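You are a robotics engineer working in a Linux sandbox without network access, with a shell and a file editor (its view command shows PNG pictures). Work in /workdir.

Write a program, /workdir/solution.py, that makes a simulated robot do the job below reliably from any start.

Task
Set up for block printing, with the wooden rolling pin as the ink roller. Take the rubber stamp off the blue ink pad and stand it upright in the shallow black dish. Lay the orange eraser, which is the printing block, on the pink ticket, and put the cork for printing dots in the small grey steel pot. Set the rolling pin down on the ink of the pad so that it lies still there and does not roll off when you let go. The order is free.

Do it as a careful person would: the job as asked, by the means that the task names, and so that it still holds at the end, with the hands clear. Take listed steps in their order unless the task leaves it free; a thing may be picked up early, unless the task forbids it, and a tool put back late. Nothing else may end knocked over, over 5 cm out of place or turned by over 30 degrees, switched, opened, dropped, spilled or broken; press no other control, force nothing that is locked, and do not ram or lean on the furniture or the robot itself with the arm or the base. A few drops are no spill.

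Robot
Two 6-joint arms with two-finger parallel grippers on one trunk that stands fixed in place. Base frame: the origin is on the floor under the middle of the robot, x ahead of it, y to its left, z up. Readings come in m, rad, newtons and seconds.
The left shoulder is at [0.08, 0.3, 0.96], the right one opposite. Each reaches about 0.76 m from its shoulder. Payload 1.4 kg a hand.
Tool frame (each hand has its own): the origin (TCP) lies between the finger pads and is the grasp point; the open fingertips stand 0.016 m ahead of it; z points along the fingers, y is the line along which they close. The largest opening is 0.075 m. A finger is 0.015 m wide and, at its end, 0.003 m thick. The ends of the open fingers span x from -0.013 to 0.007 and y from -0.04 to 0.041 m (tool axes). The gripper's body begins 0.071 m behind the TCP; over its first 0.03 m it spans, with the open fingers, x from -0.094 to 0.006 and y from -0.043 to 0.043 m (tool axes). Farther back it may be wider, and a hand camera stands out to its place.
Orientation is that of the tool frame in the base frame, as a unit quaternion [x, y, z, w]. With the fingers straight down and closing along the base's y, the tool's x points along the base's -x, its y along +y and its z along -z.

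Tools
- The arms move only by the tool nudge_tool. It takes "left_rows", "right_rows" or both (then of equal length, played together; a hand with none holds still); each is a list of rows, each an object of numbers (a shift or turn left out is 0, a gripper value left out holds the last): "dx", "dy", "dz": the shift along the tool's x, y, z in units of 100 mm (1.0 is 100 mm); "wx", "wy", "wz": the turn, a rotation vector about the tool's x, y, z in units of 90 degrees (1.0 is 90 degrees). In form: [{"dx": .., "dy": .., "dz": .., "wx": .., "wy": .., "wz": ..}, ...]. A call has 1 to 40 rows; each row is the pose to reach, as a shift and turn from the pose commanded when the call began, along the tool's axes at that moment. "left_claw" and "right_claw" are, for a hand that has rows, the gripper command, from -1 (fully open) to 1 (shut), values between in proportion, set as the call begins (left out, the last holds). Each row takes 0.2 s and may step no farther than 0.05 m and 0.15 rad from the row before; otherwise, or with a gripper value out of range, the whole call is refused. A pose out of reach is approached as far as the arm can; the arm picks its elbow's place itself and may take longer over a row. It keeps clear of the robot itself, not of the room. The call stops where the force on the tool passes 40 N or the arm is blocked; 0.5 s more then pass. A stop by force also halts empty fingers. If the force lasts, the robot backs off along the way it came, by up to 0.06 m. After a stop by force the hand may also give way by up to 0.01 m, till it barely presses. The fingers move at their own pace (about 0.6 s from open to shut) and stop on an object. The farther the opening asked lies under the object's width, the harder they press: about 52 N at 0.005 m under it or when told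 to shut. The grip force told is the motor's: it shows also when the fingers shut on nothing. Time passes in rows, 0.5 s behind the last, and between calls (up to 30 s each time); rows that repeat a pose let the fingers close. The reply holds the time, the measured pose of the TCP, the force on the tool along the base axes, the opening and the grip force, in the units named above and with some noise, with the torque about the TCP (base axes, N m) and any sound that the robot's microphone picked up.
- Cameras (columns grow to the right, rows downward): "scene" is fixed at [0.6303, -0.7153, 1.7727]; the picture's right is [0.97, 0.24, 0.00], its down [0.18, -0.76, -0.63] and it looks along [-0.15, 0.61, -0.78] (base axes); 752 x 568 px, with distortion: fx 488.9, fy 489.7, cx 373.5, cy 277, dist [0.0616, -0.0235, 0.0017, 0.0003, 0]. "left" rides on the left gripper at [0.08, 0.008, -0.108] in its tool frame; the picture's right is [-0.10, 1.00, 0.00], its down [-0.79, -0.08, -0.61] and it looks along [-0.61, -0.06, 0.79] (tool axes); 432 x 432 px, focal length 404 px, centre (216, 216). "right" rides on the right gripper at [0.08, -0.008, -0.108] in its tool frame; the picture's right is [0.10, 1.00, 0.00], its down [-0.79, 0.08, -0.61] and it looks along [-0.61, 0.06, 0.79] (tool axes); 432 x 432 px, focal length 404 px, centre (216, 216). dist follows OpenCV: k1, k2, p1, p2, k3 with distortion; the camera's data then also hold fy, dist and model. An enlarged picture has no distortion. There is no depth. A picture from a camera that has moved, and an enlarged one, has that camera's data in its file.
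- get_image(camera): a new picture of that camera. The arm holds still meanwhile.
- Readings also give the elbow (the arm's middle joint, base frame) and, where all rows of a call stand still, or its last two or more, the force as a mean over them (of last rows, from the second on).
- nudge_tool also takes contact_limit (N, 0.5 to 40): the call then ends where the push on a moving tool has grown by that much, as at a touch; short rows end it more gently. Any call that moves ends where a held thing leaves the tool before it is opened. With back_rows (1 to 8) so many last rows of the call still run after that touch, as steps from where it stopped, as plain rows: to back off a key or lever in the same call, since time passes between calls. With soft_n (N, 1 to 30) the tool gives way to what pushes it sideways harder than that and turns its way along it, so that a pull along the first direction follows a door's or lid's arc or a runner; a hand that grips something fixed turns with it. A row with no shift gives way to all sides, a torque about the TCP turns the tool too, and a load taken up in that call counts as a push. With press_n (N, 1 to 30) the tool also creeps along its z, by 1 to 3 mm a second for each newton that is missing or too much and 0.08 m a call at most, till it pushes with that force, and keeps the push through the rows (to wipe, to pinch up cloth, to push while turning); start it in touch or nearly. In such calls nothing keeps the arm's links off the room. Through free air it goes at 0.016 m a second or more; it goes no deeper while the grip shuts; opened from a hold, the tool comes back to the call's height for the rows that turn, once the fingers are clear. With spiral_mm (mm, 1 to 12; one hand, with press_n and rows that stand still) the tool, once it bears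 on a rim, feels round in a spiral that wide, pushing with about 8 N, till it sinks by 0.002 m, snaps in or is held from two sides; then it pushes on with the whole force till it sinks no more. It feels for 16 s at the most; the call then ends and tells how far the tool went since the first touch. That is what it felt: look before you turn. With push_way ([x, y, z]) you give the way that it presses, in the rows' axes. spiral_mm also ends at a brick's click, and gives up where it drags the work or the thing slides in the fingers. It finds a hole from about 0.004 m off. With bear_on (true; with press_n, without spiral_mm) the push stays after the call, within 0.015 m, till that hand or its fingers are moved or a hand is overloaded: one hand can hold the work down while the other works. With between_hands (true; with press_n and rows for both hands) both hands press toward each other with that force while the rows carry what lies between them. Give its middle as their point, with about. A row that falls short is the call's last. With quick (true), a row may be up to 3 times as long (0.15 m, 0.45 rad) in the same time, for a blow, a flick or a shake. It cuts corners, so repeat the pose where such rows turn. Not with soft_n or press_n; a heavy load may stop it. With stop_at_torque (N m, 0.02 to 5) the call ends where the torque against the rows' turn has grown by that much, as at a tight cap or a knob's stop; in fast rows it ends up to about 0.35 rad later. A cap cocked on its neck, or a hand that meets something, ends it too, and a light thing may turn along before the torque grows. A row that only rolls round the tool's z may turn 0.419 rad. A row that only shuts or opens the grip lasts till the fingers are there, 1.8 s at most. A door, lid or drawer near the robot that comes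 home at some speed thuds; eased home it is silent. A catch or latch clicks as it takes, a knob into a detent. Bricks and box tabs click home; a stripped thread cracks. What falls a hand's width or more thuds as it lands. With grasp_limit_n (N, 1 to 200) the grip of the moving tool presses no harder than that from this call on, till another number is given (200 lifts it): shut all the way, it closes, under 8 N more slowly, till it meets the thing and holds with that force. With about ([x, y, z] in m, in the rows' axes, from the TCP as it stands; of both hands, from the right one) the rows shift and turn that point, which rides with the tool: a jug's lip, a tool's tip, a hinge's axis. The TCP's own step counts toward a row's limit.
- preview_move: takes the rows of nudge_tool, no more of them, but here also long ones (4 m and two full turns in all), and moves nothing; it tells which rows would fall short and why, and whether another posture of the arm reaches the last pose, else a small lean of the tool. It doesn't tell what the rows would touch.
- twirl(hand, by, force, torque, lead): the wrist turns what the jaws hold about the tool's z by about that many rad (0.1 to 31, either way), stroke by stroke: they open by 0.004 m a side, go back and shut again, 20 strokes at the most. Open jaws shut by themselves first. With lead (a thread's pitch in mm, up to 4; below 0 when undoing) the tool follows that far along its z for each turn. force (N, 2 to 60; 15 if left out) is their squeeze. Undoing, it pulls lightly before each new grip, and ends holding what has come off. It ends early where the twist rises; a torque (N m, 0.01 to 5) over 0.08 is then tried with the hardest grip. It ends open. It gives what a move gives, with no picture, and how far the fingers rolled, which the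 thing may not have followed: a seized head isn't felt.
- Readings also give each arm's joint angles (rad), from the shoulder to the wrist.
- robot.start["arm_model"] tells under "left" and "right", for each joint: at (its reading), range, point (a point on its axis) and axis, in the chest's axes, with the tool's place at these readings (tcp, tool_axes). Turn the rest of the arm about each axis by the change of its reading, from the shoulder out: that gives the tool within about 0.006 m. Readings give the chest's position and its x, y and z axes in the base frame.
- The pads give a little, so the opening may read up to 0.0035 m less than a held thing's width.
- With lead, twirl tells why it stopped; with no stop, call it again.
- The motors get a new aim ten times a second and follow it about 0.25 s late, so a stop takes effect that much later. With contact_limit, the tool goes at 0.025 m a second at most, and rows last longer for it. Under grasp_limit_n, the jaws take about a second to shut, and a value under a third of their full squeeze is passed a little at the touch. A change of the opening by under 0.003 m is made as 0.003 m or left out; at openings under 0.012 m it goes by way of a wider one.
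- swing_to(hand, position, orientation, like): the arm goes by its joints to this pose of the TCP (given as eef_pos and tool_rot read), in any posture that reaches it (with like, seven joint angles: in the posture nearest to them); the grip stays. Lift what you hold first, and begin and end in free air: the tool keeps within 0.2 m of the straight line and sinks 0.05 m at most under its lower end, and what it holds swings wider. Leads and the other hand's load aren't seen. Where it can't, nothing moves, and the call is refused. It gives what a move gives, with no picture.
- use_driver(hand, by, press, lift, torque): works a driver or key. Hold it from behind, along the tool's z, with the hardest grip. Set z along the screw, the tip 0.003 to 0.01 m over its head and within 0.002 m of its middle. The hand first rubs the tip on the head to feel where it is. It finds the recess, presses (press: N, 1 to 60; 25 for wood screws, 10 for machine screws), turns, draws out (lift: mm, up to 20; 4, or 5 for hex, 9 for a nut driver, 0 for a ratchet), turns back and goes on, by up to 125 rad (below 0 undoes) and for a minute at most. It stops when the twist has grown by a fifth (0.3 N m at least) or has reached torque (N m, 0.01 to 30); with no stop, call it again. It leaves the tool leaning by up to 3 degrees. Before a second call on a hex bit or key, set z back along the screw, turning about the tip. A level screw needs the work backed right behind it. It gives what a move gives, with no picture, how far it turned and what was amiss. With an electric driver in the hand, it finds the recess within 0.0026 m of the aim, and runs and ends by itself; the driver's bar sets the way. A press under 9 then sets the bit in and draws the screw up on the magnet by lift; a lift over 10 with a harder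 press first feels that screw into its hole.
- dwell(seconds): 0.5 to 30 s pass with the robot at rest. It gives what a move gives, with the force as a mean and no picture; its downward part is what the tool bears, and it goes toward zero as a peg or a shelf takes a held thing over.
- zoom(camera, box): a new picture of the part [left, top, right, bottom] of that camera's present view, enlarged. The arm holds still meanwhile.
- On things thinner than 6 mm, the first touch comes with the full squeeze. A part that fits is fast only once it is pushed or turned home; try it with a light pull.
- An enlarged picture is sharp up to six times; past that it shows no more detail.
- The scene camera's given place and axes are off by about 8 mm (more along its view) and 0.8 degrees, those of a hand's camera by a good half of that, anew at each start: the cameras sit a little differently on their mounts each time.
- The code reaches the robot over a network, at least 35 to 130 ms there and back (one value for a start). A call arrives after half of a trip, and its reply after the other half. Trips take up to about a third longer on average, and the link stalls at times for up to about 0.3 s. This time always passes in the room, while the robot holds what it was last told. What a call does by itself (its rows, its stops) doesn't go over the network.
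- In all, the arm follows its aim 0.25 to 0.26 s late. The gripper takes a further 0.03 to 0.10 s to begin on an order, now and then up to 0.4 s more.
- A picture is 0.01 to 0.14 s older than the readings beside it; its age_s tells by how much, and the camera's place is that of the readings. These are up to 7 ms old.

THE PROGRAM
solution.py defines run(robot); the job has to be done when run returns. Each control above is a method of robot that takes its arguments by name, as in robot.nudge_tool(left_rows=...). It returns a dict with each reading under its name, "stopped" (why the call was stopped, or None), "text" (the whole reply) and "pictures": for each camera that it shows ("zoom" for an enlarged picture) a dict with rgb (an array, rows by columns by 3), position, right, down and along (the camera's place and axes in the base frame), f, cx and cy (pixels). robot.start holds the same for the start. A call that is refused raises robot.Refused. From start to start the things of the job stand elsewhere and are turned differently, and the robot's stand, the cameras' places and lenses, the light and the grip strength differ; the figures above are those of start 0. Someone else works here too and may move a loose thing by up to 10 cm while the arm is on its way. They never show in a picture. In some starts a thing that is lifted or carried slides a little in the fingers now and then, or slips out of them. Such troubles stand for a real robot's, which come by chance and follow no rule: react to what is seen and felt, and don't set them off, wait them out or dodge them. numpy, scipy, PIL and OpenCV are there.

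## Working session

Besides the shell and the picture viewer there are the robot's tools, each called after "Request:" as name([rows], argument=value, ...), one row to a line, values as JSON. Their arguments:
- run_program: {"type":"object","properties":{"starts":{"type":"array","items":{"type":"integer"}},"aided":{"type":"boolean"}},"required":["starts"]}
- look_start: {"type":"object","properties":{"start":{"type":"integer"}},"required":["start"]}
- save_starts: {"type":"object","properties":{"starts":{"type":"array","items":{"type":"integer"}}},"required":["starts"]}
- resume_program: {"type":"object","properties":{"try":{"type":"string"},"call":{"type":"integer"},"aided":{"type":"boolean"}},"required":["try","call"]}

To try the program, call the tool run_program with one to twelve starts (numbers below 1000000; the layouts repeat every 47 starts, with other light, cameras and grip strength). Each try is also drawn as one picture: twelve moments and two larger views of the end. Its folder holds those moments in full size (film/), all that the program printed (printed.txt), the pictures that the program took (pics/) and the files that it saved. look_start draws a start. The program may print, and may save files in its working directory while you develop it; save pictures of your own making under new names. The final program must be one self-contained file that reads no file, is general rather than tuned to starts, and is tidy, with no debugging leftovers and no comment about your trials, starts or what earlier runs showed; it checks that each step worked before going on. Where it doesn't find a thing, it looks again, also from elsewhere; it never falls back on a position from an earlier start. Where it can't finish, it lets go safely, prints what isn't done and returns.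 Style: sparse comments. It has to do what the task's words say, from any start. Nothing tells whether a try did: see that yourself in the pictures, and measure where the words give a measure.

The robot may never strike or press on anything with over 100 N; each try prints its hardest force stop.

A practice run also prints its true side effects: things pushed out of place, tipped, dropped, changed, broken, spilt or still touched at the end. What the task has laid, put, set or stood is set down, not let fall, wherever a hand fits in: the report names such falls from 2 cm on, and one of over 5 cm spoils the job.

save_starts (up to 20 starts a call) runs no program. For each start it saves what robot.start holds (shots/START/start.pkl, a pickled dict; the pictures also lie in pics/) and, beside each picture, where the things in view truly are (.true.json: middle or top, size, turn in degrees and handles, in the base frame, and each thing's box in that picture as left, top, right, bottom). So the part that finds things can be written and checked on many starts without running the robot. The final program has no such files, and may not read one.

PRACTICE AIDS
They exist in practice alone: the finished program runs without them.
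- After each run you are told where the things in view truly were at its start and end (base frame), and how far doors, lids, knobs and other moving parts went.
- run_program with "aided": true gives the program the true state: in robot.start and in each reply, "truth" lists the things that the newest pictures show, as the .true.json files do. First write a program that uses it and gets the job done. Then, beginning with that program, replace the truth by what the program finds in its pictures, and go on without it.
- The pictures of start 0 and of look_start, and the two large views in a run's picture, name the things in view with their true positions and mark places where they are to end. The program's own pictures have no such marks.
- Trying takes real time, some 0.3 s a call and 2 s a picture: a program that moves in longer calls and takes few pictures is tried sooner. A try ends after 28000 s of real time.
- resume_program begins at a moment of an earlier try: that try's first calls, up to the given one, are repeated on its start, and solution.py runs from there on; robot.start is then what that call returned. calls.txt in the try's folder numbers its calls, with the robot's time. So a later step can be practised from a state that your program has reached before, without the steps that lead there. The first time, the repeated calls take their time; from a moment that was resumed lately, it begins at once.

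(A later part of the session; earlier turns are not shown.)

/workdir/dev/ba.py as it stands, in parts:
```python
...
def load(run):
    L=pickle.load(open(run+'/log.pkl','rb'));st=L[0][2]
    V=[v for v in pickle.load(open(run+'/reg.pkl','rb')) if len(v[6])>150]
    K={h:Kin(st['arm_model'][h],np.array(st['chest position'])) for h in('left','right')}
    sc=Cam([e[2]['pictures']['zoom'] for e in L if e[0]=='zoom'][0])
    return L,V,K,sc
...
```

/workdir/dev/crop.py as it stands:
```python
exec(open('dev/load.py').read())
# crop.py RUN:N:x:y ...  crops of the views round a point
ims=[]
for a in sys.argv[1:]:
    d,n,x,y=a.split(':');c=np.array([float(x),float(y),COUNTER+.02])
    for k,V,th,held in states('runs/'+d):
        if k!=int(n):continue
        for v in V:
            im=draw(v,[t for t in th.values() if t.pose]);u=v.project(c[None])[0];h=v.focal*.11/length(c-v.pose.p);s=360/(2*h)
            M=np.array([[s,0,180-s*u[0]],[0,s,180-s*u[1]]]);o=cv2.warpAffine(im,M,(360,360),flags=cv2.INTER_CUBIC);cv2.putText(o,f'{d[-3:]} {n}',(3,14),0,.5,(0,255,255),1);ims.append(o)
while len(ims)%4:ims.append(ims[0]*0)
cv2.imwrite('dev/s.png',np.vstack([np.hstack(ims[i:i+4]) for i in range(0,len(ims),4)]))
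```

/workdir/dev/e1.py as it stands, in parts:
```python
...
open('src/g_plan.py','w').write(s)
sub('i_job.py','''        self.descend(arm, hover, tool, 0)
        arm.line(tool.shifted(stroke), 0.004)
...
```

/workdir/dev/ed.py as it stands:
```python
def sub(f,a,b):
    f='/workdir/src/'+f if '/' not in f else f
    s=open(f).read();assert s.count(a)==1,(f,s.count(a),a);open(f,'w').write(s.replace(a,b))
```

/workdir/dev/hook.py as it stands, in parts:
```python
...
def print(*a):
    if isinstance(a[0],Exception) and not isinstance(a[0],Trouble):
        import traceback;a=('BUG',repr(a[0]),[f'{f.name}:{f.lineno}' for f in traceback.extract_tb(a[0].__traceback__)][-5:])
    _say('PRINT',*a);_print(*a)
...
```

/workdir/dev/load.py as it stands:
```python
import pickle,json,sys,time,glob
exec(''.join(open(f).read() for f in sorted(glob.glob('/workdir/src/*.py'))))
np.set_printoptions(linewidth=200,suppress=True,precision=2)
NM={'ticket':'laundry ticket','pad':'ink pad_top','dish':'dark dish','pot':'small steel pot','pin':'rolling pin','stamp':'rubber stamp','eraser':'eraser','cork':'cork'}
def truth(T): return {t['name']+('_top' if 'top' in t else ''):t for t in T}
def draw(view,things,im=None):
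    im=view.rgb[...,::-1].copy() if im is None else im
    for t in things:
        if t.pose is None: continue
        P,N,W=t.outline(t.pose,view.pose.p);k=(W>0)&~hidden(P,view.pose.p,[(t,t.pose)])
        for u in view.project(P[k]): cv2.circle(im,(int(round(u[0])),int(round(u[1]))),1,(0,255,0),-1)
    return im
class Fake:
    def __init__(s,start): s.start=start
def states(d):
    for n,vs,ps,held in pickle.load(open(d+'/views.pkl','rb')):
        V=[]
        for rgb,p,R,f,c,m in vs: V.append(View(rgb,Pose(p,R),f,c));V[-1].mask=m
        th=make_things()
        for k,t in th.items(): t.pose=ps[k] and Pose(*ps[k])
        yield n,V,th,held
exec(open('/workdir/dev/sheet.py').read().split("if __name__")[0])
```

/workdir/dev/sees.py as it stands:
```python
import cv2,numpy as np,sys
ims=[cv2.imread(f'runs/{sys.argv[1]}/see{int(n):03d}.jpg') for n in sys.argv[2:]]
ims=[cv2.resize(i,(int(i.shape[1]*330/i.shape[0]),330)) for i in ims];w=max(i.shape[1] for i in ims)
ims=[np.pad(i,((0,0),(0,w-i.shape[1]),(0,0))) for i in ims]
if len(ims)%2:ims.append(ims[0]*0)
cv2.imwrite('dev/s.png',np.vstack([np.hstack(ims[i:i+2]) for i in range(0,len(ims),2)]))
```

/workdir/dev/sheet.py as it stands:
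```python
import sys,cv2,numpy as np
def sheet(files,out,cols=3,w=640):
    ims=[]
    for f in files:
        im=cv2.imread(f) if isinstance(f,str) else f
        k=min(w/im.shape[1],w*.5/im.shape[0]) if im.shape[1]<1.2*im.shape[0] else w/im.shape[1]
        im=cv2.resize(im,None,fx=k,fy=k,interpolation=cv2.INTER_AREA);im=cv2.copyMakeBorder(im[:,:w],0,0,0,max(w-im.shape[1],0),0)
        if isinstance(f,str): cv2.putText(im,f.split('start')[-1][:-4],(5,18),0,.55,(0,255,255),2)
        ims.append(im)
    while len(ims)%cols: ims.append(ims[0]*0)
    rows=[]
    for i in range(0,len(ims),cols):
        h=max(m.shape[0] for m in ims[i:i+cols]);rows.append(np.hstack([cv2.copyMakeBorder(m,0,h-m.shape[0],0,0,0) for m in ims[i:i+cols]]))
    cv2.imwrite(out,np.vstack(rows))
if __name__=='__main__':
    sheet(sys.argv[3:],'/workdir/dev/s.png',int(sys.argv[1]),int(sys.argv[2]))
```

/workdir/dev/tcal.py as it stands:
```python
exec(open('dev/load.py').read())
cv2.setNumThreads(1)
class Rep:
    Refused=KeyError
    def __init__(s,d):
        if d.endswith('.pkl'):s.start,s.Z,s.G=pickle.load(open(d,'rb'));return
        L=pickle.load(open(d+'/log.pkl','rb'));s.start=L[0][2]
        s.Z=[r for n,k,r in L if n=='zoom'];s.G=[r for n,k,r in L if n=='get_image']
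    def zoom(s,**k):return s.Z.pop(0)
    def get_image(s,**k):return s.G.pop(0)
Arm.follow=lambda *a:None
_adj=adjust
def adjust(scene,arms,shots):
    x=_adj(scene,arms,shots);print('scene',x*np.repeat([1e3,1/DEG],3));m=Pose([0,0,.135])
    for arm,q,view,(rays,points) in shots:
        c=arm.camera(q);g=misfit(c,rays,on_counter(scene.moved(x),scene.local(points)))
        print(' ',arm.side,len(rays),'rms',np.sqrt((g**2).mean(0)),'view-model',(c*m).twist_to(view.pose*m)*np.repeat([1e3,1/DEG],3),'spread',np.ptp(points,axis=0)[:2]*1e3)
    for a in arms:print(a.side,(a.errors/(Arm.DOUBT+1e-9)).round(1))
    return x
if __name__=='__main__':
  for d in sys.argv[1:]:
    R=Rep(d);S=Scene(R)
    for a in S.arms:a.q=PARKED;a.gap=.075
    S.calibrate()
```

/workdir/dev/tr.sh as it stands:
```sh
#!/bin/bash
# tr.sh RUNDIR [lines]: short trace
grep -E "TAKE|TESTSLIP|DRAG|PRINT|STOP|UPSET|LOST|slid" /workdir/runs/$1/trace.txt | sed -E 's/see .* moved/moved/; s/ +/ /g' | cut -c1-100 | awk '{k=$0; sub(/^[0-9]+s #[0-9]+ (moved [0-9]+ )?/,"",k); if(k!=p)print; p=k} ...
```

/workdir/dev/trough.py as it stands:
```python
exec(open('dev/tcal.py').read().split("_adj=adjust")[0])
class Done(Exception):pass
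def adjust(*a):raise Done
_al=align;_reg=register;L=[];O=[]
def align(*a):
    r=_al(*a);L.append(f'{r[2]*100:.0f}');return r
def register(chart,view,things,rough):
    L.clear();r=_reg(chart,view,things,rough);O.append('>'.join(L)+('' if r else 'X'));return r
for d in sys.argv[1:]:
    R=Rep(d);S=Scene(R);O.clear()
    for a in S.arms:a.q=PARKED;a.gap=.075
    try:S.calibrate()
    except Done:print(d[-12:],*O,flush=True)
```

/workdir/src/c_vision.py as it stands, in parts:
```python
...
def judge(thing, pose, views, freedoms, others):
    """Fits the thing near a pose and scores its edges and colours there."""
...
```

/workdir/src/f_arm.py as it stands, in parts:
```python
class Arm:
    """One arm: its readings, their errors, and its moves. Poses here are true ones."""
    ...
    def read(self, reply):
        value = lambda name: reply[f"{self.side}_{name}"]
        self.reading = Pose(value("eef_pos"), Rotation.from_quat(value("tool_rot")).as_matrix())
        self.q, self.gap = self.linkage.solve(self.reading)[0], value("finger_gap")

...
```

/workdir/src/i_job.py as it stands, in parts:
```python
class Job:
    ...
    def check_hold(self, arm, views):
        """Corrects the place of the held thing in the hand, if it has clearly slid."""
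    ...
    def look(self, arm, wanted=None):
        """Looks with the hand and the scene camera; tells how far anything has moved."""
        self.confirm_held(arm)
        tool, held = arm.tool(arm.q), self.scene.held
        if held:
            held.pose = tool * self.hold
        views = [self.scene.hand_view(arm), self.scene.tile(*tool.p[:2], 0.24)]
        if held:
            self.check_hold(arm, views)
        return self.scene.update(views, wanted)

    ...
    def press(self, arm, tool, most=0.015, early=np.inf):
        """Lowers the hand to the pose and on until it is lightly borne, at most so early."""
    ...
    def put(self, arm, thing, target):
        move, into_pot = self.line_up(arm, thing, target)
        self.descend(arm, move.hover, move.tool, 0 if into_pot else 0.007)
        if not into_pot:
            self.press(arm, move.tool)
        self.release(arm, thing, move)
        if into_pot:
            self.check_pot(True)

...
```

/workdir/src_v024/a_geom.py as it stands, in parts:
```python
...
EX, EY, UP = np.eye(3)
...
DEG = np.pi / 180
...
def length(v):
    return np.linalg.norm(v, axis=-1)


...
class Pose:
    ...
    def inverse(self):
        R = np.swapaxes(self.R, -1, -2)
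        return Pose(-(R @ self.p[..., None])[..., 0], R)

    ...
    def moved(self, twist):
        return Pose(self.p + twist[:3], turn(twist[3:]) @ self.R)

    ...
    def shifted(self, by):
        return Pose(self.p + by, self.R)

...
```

Request:
run_program(starts=[402,387])

```text
start 402: the program ran to its end; ended at 638 s after 327 calls; force stops 0; side effects: none; picture: runs/026_start402/film.png
truly, at the start (base frame, m): rubber stamp middle [0.589, -0.14, 0.963], turned -90.0 degrees; dark dish middle [0.668, -0.316, 0.926], turned -173.0 degrees; eraser middle [0.703, -0.022, 0.916], turned -59.0 degrees; laundry ticket middle [0.641, 0.232, 0.911], turned 1.0 degrees; cork middle [0.587, -0.03, 0.921], turned 147.0 degrees; small steel pot middle [0.445, 0.164, 0.943], turned -34.0 degrees; rolling pin middle [0.5, -0.14, 0.938], turned -90.0 degrees; ink pad top [0.589, -0.14, 0.924], turned -90.0 degrees; ink pad middle [0.625, -0.14, 0.918], turned -90.0 degrees; cupboard door middle [0.427, -0.095, 0.51], turned to 0.0 degrees (shut 0.0, open 94.0)
truly, at the end (base frame, m): rubber stamp middle [0.669, -0.316, 0.953], turned -69.0 degrees; dark dish middle [0.668, -0.316, 0.926], turned -173.0 degrees; eraser middle [0.647, 0.23, 0.918], turned -45.0 degrees; laundry ticket middle [0.645, 0.231, 0.911], turned 1.0 degrees; cork middle [0.443, 0.166, 0.924], turned 145.0 degrees; small steel pot middle [0.445, 0.164, 0.943], turned -34.0 degrees; rolling pin middle [0.591, -0.154, 0.954], turned -99.0 degrees
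truly, parts that move: cupboard door turns from 0 (shut) to 94 (open) degrees: 0 at the start, 0 to 0 on the way, 0 at the end
real 741 cpu 105 sim 637.7 calls 327

start 387: the program ran to its end; ended at 487 s after 259 calls; force stops 0; side effects: none; picture: runs/026_start387/film.png
truly, at the start (base frame, m): rubber stamp middle [0.514, -0.135, 0.963], turned -90.0 degrees; dark dish middle [0.641, -0.301, 0.926], turned -94.0 degrees; eraser middle [0.667, -0.031, 0.916], turned 132.0 degrees; laundry ticket middle [0.609, 0.112, 0.911], turned 111.0 degrees; cork middle [0.509, 0.158, 0.921], turned -169.0 degrees; small steel pot middle [0.462, 0.284, 0.943], turned -73.0 degrees; rolling pin middle [0.426, -0.058, 0.938], turned 87.0 degrees; ink pad top [0.514, -0.135, 0.924], turned -90.0 degrees; ink pad middle [0.55, -0.135, 0.918], turned -90.0 degrees
truly, at the end (base frame, m): rubber stamp middle [0.65, -0.3, 0.953], turned -81.0 degrees; dark dish middle [0.643, -0.301, 0.926], turned -94.0 degrees; eraser middle [0.616, 0.113, 0.918], turned 151.0 degrees; laundry ticket middle [0.61, 0.11, 0.911], turned 111.0 degrees; small steel pot middle [0.462, 0.284, 0.943], turned -73.0 degrees; rolling pin middle [0.507, -0.13, 0.954], turned 85.0 degrees
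truly, parts that move: cupboard door turns from 0 (shut) to 94 (open) degrees: 0 at the start, 0 to 0 on the way, 0 at the end
real 590 cpu 68 sim 486.8 calls 259
```

```bash
cd /workdir; for r in 026_start402 026_start387; do echo == $r; dev/tr.sh $r; grep -c "reg None" runs/$r/trace.txt; grep "BUG\|HOOK" runs/$r/trace.txt | head -3; done; ls runs/026_start387/pics | tail -12
```

```text
== 026_start402
126s #52 TAKE stamp right 1.2/1.3 h-31 l0 t50 [ 592.7 -138.7 982.9] gap 55
196s #93 DRAG cork right 3.8 h-0 l0 t40 [586.9 -61.2 930.9] [ 0. 48. 0.]
258s #120 DRAG cork left 3.0 h30 l-35 t20 [594.2 -28.6 929.8] [-24. 41.6 0. ]
321s #150 TAKE cork left 4.5/5.1 h82 l-16 t-20 [562.2 29.4 934.1] gap 51
395s #185 moved 1 LOST ['cork']
409s #193 DRAG eraser left 13.5 h60 l-55 t10 [691.8 0.3 938.1] [-90.9 52.5 0. ]
467s #221 TAKE eraser left 1.6/1.6 h-52 l3 t48 [622.9 26.2 926.7] gap 43
543s #268 TAKE pin right 0.3/2.8 h-90 l7 t-20 [ 506.3 -134.1 938.9] gap 75
582s #290 slid [ 6. -0. 16.5 0. -2.5 0. ]
10
== 026_start387
126s #52 TAKE stamp right 1.0/1.0 h-30 l0 t45 [ 523.3 -137.9 983.2] gap 55
193s #92 TAKE cork left 0.6/1.5 h-75 l4 t30 [521.7 159.7 928.6] gap 41
255s #124 moved 3 LOST ['cork']
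269s #132 DRAG eraser right 9.1 h75 l-55 t30 [727.3 -53.6 926.1] [-75.3 20.2 0. ]
326s #161 TAKE eraser left 1.5/1.6 h-46 l0 t47 [604.1 -8.5 925.6] gap 44
399s #208 TAKE pin right 0.6/1.0 h87 l7 t30 [438.1 -67. 935.5] gap 75
0
291_zoom.json
291_zoom.png
292_zoom.json
292_zoom.png
294_zoom.json
294_zoom.png
295_zoom.json
295_zoom.png
296_zoom.json
296_zoom.png
297_zoom.json
297_zoom.png
```

View /workdir/runs/026_start387/film.png

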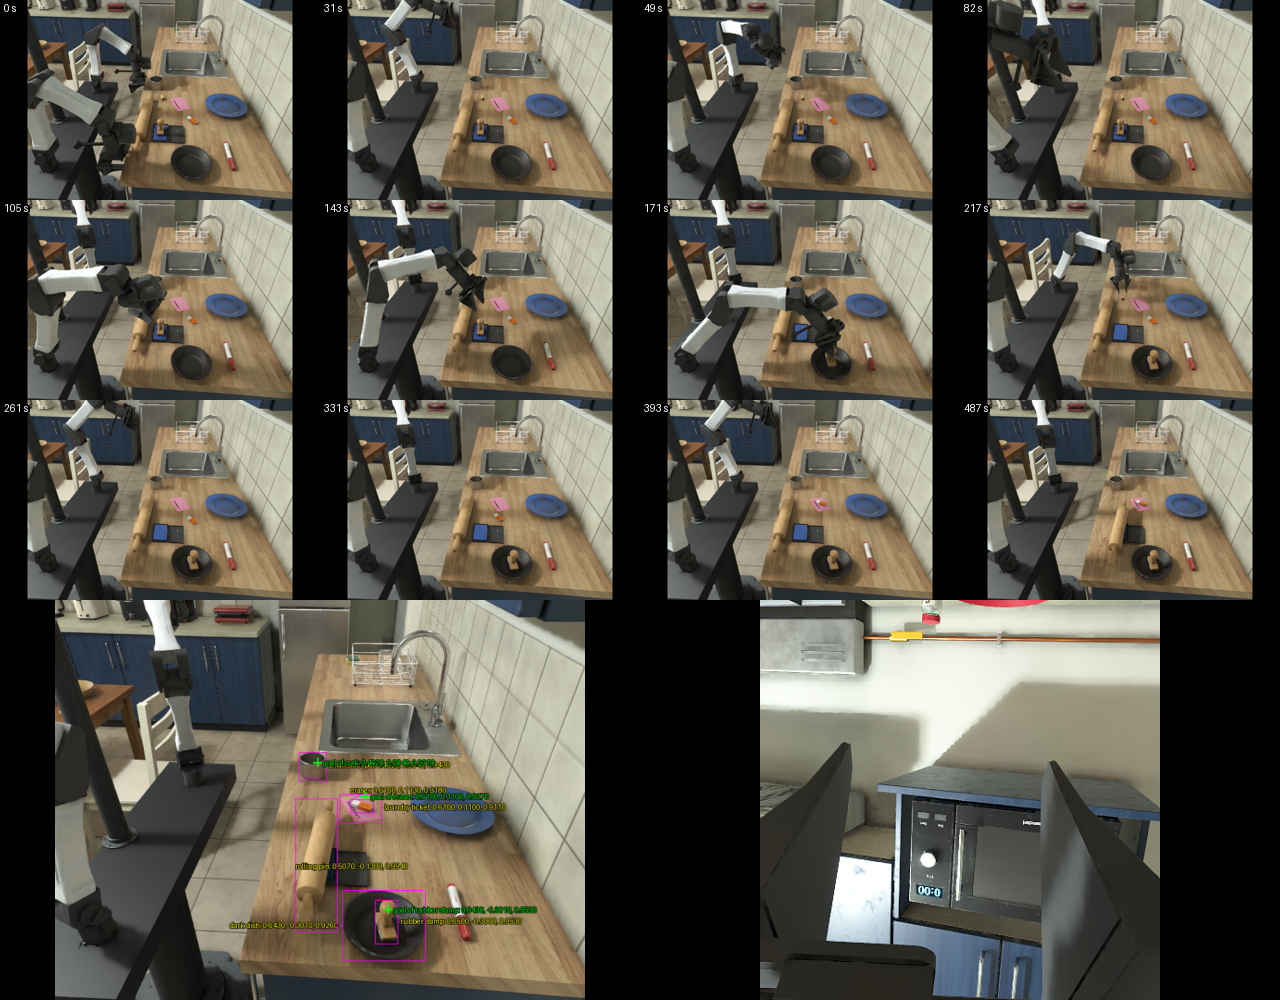

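```bash
cd /workdir; grep -n "calibrated\|  reg\|TAKE\|DRAG" runs/026_start402/trace.txt | cut -c1-90 | sed -E 's/ +/ /g' | head -60; OMP_NUM_THREADS=1 python3 dev/trough.py runs/026_start402; python3 dev/sees.py 026_start387 124; cp dev/s.png dev/s2.png
```

```text
2:126s #48 calibrated tips [array([ 1.4, 1.5, -2.2]), array([ 1.2, -0.5, -3.6])]
4:126s #52 TAKE stamp right 1.2/1.3 h-31 l0 t50 [ 592.7 -138.7 982.9] gap 55
6:144s #57 reg 461 [ 0.1 -0.8 -0.6 0.1 0.2 0. ]
8:147s #60 reg 273 [-0.7 -0.6 -0.3 0.1 0.3 -0. ]
12:153s #65 reg 176 [-0.1 1.6 -1.9 0.1 0.2 0.2]
21:167s #73 reg 105 [-0.5 1.5 -2. 0.2 0.3 0.1]
25:173s #79 reg None [0. 0. 0. 0. 0. 0.]
26:173s #79 reg None [0. 0. 0. 0. 0. 0.]
34:196s #93 DRAG cork right 3.8 h-0 l0 t40 [586.9 -61.2 930.9] [ 0. 48. 0.]
36:224s #98 reg 650 [ 0.4 -0.2 -0.3 -0. 0.3 0. ]
38:228s #101 reg 266 [ 0.4 -0.6 -1.5 -0. 0.2 -0.1]
42:232s #105 reg None [0. 0. 0. 0. 0. 0.]
43:232s #105 reg None [0. 0. 0. 0. 0. 0.]
50:258s #120 DRAG cork left 3.0 h30 l-35 t20 [594.2 -28.6 929.8] [-24. 41.6 0. ]
52:283s #125 reg 1206 [ 0.4 1.1 -0.2 0.1 0.1 0.1]
54:287s #128 reg 746 [ 0.4 1.2 -0.5 0. 0. -0. ]
58:293s #133 reg 432 [ 0.5 1.3 -0.6 -0. 0. 0. ]
65:321s #150 TAKE cork left 4.5/5.1 h82 l-16 t-20 [562.2 29.4 934.1] gap 51
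67:346s #155 reg 635 [ 0.8 1. -0.4 0.1 -0.1 0.1]
69:349s #158 reg 289 [ 0.6 1.1 -0.6 0.1 -0.1 0.2]
73:355s #163 reg 201 [ 0.5 1. -0.3 0. -0.1 0.3]
82:371s #172 reg 614 [-0.2 -1.2 -0.3 -0.3 -0.1 -0. ]
86:377s #177 reg 441 [ 0.5 -0.1 -0.6 -0.3 -0. 0.1]
92:395s #185 reg 199 [ 0. -0.7 -0.6 -0.1 -0. 0.1]
96:409s #193 DRAG eraser left 13.5 h60 l-55 t10 [691.8 0.3 938.1] [-90.9 52.5 0. ]
98:428s #198 reg 731 [-0.1 1.6 0.2 0. 0.1 -0. ]
100:431s #201 reg 455 [-0.2 1.3 0. -0. 0.1 -0. ]
104:436s #205 reg 300 [-0.2 1.3 0.1 -0. 0.1 -0.1]
111:467s #221 TAKE eraser left 1.6/1.6 h-52 l3 t48 [622.9 26.2 926.7] gap 43
113:483s #226 reg 390 [ 1. 1.6 -0.1 0.1 0.1 0.2]
115:487s #229 reg 366 [0.7 1.5 0.2 0.1 0.1 0.1]
119:494s #235 reg 187 [ 0.6 1.1 -0.4 0.2 0.1 0.1]
129:512s #246 reg 420 [-0.1 -1.1 0.4 0. 0.1 0.1]
133:520s #253 reg 108 [ 0.1 -1.1 -0.3 -0. 0.2 -0. ]
141:543s #268 TAKE pin right 0.3/2.8 h-90 l7 t-20 [ 506.3 -134.1 938.9] gap 75
143:561s #274 reg 195 [-0.1 -1.5 -0.6 0.1 -0.1 -0.2]
145:564s #277 reg 65 [-0.3 -1.2 -1.5 -0.1 0. -0.1]
149:569s #281 reg 30 [-0.2 -0.9 -0.3 -0.1 0. 0. ]
158:582s #289 reg None [0. 0. 0. 0. 0. 0.]
159:582s #289 reg None [0. 0. 0. 0. 0. 0.]
162:584s #292 reg None [0. 0. 0. 0. 0. 0.]
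163:584s #292 reg None [0. 0. 0. 0. 0. 0.]
167:590s #297 reg None [0. 0. 0. 0. 0. 0.]
168:590s #297 reg None [0. 0. 0. 0. 0. 0.]
026_start402 74 89 58>58 81 75 81 64>63 85 82 88 82 78
```

View /workdir/dev/s2.png

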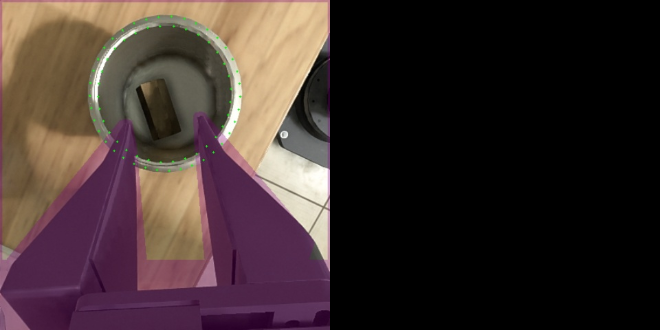

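```bash
cd /workdir; for r in runs/02[2346]_*; do awk -v r=${r: -3} '/TAKE pin/{p=1;s=""} p&&/slid/{s=s $0} p&&/PUT/{q=1} q&&/pressed/{print r, s, "|", $0; p=0;q=0}' $r/trace.txt | sed -E 's/[0-9]+s #//g; s/ +/ /g' | cut -c1-170; done; python3 dev/crop.py 026_start402:290:.59:-.14 026_start402:293:.59:-.14 024_start333:274:.51:-.15 024_start355:295:.59:-.14
```

```text
282 230 slid [ -8.9 0. -12.7 0. 0.8 -0. ]235 slid [ 9.5 0. 12.7 -0. -1.7 -0. ]240 slid [-10.2 0. -14. 0. 1.7 -0. ]245 slid [10.2 0. 14. -0. -1.7 0. ]251 slid [-5.1 0. -1.
285 336 slid [ 3.8 0. 2.5 -0. -1.3 0. ] | 341 pressed at [-0. 0.5 1.1] aim -5 F [6.4, 1.8, 1.2]
286 204 slid [-6.4 -0. 13.4 -0. 3. -0. ]207 slid [-0. 0. 6.7 0. -0.1 0. ] | 219 pressed at [1.9 1.2 5.3] aim -5 F [9.5, 2.7, 2.9]
289 285 slid [14. 0. 16.5 0. 0.7 -0. ] | 301 pressed at [-0. 1.3 -1.1] aim -8 F [-3.7, -2.2, -5.6]
293 | 264 pressed at [ 0.4 -0.3 0.5] aim -5 F [0.7, 0.4, -3.7]
295 | 274 pressed at [ 2.2 -0.9 1.4] aim -5 F [8.5, -2.1, -0.2]
297 | 258 pressed at [-0.1 -0.7 -0.7] aim -5 F [-3.1, -1.2, -5.4]
299 | 237 pressed at [ 0.1 -0.4 2.7] aim -5 F [2.4, 1.6, -4.7]
332 230 slid [ 3.8 -0. -1.3 -0. 2.1 -0. ] | 243 pressed at [1. 0.1 0.8] aim -5 F [8.9, 2.5, -0.7]
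340 | 268 pressed at [2.4 1.4 0.2] aim -8 F [5.1, -0.2, -1.7]
329 234 slid [ 7.3 0. -1.9 -0. 1.4 0. ] | 247 pressed at [0.3 0.5 4.7] aim -5 F [-7.4, -1.1, -1.1]
333 274 slid [ -5.4 0. -11.5 -0. -2. 0. ] | 289 pressed at [ 3.8 3.9 10.3] aim -5 F [-0.3, 0.2, 2.8]
336 | 248 pressed at [-0.5 -1.1 1.9] aim -5 F [9.0, 3.2, 0.5]
344 | 273 pressed at [-0.5 -0. -0.8] aim -5 F [1.6, 0.8, -2.1]
355 295 slid [-1.3 0. 12.7 0. -1.7 0. ] | 314 pressed at [ 2.5 0.1 -8.6] aim -14 F [5.8, 0.3, -1.5]
358 234 slid [-12.7 0. 14. -0. -0. 0. ]237 slid [ 14. 0. -14. -0. 0.8 0. ] | 251 pressed at [2.9 1.4 1.1] aim -5 F [5.3, 0.0, 0.4]
360 250 slid [-1. 0. -1. -0. -1.5 0. ] | 263 pressed at [1. 0.3 2.3] aim -5 F [5.2, 1.3, -0.2]
374 | 285 pressed at [0.3 0.6 2.9] aim -5 F [6.3, 3.2, 2.3]
387 | 241 pressed at [0.6 1. 0.6] aim -5 F [8.8, 1.6, -0.4]
402 290 slid [ 6. -0. 16.5 0. -2.5 0. ] | 308 pressed at [ 1.7 0.2 -8.7] aim -14 F [8.8, 1.0, -0.6]
```

View /workdir/dev/s.png

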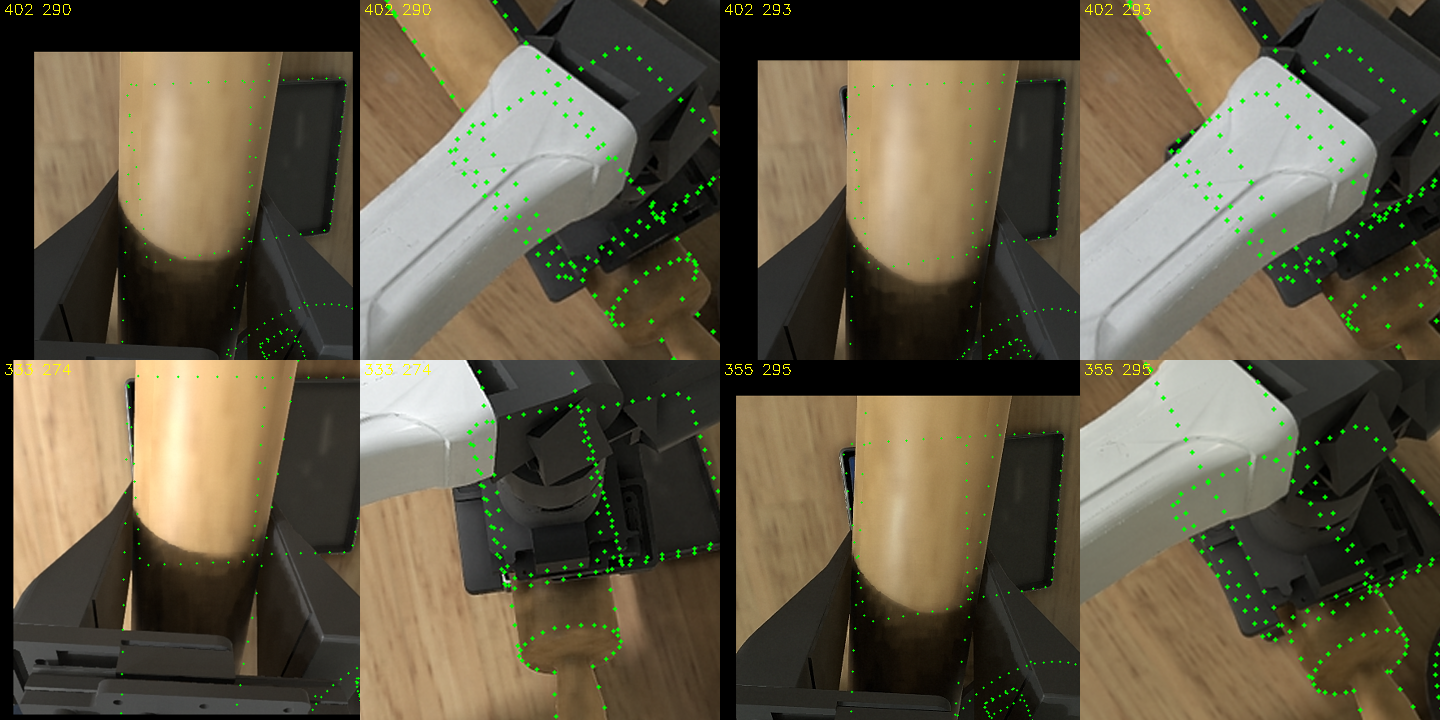

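```bash
cd /workdir; cat > dev/thold.py <<'EOF'
exec(open('dev/load.py').read())
import re
cv2.setNumThreads(1)
def old(held,pose,R,views,others):
    x,y,z=R.T
    twists=np.array([np.r_[x,0,0,0],np.r_[z,0,0,0],np.r_[0,0,0,y/max(held.radius,.03)]])
    same,slid=(judge(held,pose,views,twists*r,others) for r in(.001,.014))
    return slid.score-same.score,slid
def new(held,pose,R,views,others):
    x,y,z=R.T;lever=max(held.radius,.03)
    shifts,turns=np.c_[R.T,0*R],np.c_[0*R,R.T/lever]
    play=np.array([shifts[1],shifts[2],shifts[0],np.r_[0,0,0,UP/lever]])*.003
    same=[judge(held,pose,[v],play,others) for v in views]
    slid=judge(held,max(same,key=lambda s:s.seen).pose,views,np.array([shifts[0],shifts[2],turns[1]])*.014,others)
    again=[judge(held,slid.pose,[v],play,others) for v in views]
    mean=lambda S:sum(s.score*s.seen for s in S)/(sum(s.seen for s in S)+1e-6)
    return mean(again)-mean(same),slid
out=[]
for d in sys.argv[1:]:
    start=pickle.load(open(d+'/log.pkl','rb'))[0][2];mount=Arm(Fake(start),'right').mount,Arm(Fake(start),'left').mount
    ev=[];
    for l in open(d+'/trace.txt'):
        n=int(l.split()[1][1:])
        if 'TAKE' in l:ev.append((n,'take',l.split()[4]))
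        if 'slid' in l:ev.append((n,'slid',np.array(l.split('[')[1].split(']')[0].split(),float)))
    for k,V,th,held in states(d):
        if not held or len(V)<2:continue
        cum=np.zeros(6)
        for n,kind,v in ev:
            if n>k:break
            if kind=='take':cum=np.zeros(6);side=v
            else:cum+=v
        R=(V[0].pose*mount[side=='left'].inverse()).R;t=th[held]
        pose=t.pose.moved(-np.r_[R@cum[:3]/1e3,R@cum[3:]*DEG]);others=[(o,o.pose) for o in th.values() if o.pose and o is not t]
        for sim in (0,.012):
            p=pose.shifted(UP*sim)
            for name,f in(('old',old),('new',new)):
                g,s=f(t,p,R,V,others);out.append((d[-3:],k,held,sim,name,g,s.score,s.seen,(s.pose.p-pose.p)[2]*1e3,length((s.pose.p-pose.p)[:2])*1e3))
pickle.dump(out,open(f'/tmp/hold{sys.argv[1][-3:]}.pkl','wb'))
EOF
export OMP_NUM_THREADS=1 OPENBLAS_NUM_THREADS=1; rm -f /tmp/hold*.pkl; time (ls -d runs/02[2346]_* | xargs -P2 -n5 python3 dev/thold.py); cat > dev/thold2.py <<'EOF'
import pickle,glob,numpy as np
O=sum((pickle.load(open(f,'rb')) for f in glob.glob('/tmp/hold*.pkl')),[])
for held in('pin','stamp','eraser','cork'):
  for name in sorted({o[4] for o in O}):
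    s=f'{held:6} {name}'
    for th in(.04,.06,.09,.12):
        A=[o for o in O if o[2]==held and o[4]==name];acc=lambda o:o[5]>th and o[6]>.5 and o[7]>.25
        z=[o for o in A if o[3]==0];m=[o for o in A if o[3]>0]
        s+=f' | {th}: false z {sum(acc(o) and abs(o[8])>5 for o in z)} xy {sum(acc(o) and o[9]>8 for o in z)} /{len(z)} found {sum(acc(o) and abs(o[8])<5 for o in m)}'
    print(s)
EOF
python3 dev/thold2.py
```

```text
pin    new | 0.04: false z 0 xy 0 /52 found 5 | 0.06: false z 0 xy 0 /52 found 4 | 0.09: false z 0 xy 0 /52 found 3 | 0.12: false z 0 xy 0 /52 found 2
pin    old | 0.04: false z 19 xy 7 /52 found 15 | 0.06: false z 17 xy 7 /52 found 15 | 0.09: false z 11 xy 6 /52 found 15 | 0.12: false z 10 xy 5 /52 found 15
stamp  new | 0.04: false z 2 xy 0 /41 found 22 | 0.06: false z 1 xy 0 /41 found 22 | 0.09: false z 0 xy 0 /41 found 22 | 0.12: false z 0 xy 0 /41 found 22
stamp  old | 0.04: false z 1 xy 0 /41 found 29 | 0.06: false z 1 xy 0 /41 found 29 | 0.09: false z 1 xy 0 /41 found 29 | 0.12: false z 0 xy 0 /41 found 29
eraser new | 0.04: false z 0 xy 2 /49 found 6 | 0.06: false z 0 xy 2 /49 found 6 | 0.09: false z 0 xy 2 /49 found 6 | 0.12: false z 0 xy 1 /49 found 6
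eraser old | 0.04: false z 0 xy 2 /49 found 12 | 0.06: false z 0 xy 2 /49 found 12 | 0.09: false z 0 xy 2 /49 found 12 | 0.12: false z 0 xy 2 /49 found 12
cork   new | 0.04: false z 0 xy 0 /40 found 2 | 0.06: false z 0 xy 0 /40 found 2 | 0.09: false z 0 xy 0 /40 found 2 | 0.12: false z 0 xy 0 /40 found 2
cork   old | 0.04: false z 0 xy 0 /40 found 7 | 0.06: false z 0 xy 0 /40 found 7 | 0.09: false z 0 xy 0 /40 found 7 | 0.12: false z 0 xy 0 /40 found 6
real	0m30.720s
user	0m54.893s
sys	0m3.035s
```

```bash
cd /workdir; cat > /tmp/e.py <<'EOF'
import sys; sys.path.insert(0,'/workdir/dev')
from ed import sub
J='i_job.py'
sub(J,'''        if held:
            self.check_hold(arm, views)
''','''        if held and held.name != "pin":  # the pin's height in the hand is better felt than seen
            self.check_hold(arm, views)
''')
sub(J,'''            self.press(arm, move.tool)
''','''            self.press(arm, move.tool, 0.025)
''')
EOF
python3 /tmp/e.py; dev/mk.sh; for r in runs/02[2346]_*; do awk -v r=${r: -3} '/TAKE/{t=$4;q=0} /PUT/{q=1} q&&/pressed/&&t!="pin"{printf "%s %s %s; ", r, substr(t,1,3), $0; q=0}' $r/trace.txt | sed -E 's/[0-9]+s #[0-9]+ +pressed at//g; s/F [^;]*//g; s/ +/ /g'; echo; done; for r in runs/02[2346]_*; do grep -h "unload" $r/trace.txt | sed -E 's/.*shift//' | tr '\n' ' '; done
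```

```text
282 sta [ 3.2 -0.6 -0.2] aim -5 ; 282 cor [3.6 1.9 2.6] aim -5 ; 282 era [4.7 4.4 1.8] aim -8 ; 
285 sta [ 0.7 -0.7 -1.9] aim -5 ; 285 era [ 0.7 -0.4 0.9] aim -5 ; 285 era [ 3.5 -0.7 -0.1] aim -5 ; 
286 sta [ 3. -0.1 -0.4] aim -8 ; 286 era [2.1 2. 0.3] aim -5 ; 
289 sta [ 4. -0.3 -0. ] aim -8 ; 289 era [2.1 0.3 2.3] aim -5 ; 
293 sta [ 3.3 0.2 -1.2] aim -5 ; 293 cor [ 0.7 -0.4 1.3] aim -5 ; 293 era [ 2.1 -0.3 -3.5] aim -8 ; 
295 sta [ 2. -0.4 -0.9] aim -5 ; 295 cor [5.3 1.5 2.4] aim -5 ; 295 era [1.5 1.8 1.8] aim -5 ; 295 era [ 4.4 -2.6 0.8] aim -5 ; 
297 sta [-0.7 0.4 -0.5] aim -5 ; 297 era [ 3.7 -3.2 0.9] aim -8 ; 
299 sta [ 2.2 0.4 -0.1] aim -5 ; 299 cor [ 2.7 -1.7 0.5] aim -5 ; 299 era [6.4 0.5 1.7] aim -5 ; 
332 sta [ 3.3 0.1 -1.5] aim -5 ; 332 era [ 1.2 -0. 0.3] aim -5 ; 
340 sta [ 2.6 0.1 -0.1] aim -5 ; 340 cor [1.1 0.7 0.7] aim -5 ; 340 era [ 2. -0.5 0.9] aim -5 ; 
329 sta [ 1.5 -0.1 0.7] aim -5 ; 329 cor [3.6 0.8 1.2] aim -8 ; 329 era [ 3.4 -0.8 0. ] aim -5 ; 
333 sta [ 1.9 0. -0.7] aim -5 ; 333 era [ 0.8 -0.8 0.1] aim -5 ; 
336 sta [ 1.7 0.1 -1.5] aim -5 ; 336 era [ 0.7 -0.3 -0.1] aim -5 ; 
344 sta [ 0.8 0.2 -0.7] aim -5 ; 344 era [ 2.3 -0.8 1.1] aim -5 ; 
355 sta [ 1.9 0. -4.3] aim -14 ; 355 cor [ 0.6 -1. 0.7] aim -5 ; 355 era [1.7 0. 2.5] aim -5 ; 
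358 sta [ 1.6 -0.1 -0.8] aim -5 ; 358 cor [ 1.2 -0.5 1. ] aim -5 ; 358 era [ 4.5 -0.8 0.8] aim -5 ; 
360 sta [ 1.2 -1.5 -0.8] aim -5 ; 360 era [4.1 2.7 2.5] aim -5 ; 360 era [ 1.7 -1. 0.9] aim -5 ; 
374 sta [ 1.7 0.1 -0.5] aim -8 ; 374 cor [3. 0.9 0.4] aim -5 ; 374 era [1. 0.2 1.7] aim -5 ; 374 era [0.7 0. 0.1] aim -5 ; 
387 sta [ 3.1 0.3 -0.2] aim -5 ; 387 cor [2.2 1. 1.7] aim -5 ; 387 era [ 4.4 -1.7 1.2] aim -5 ; 
402 sta [ 1.9 -0.2 -0.9] aim -5 ; 402 cor [ 1.5 -0.5 -0.8] aim -8 ; 402 era [ 4.1 -0.4 0.9] aim -5 ; 
 [-0.2 -0.7 -1. ]  [-0.  -0.7 -1. ]  [ 0.1 -0.4 -1.1]  [-0.1 -0.  -0.7]  [-0.4  0.7 -1. ]  [-0.2  0.  -1.2]  [-0.5 -0.2 -1. ]  [-0.8 -1.2 -3.6]  [-1.9 -1.6 -1.7]  [-0.7  0.4 -0.4]  [-0.1 -0.  -0.5]  [ 0.1 -0.1  0.2]  [-0.4  0.3 -1.1]  [-0.1 -1.1 -0.8]  [ 0.2  0.5 -2.8]  [-0.5  0.9 -1. ]  [-0.7  0.6 -1.6]  [-0.3 -0.3 -0.9]  [-0.3 -0.6 -0.8]  [-0.9 -0.7 -1.6] 
```

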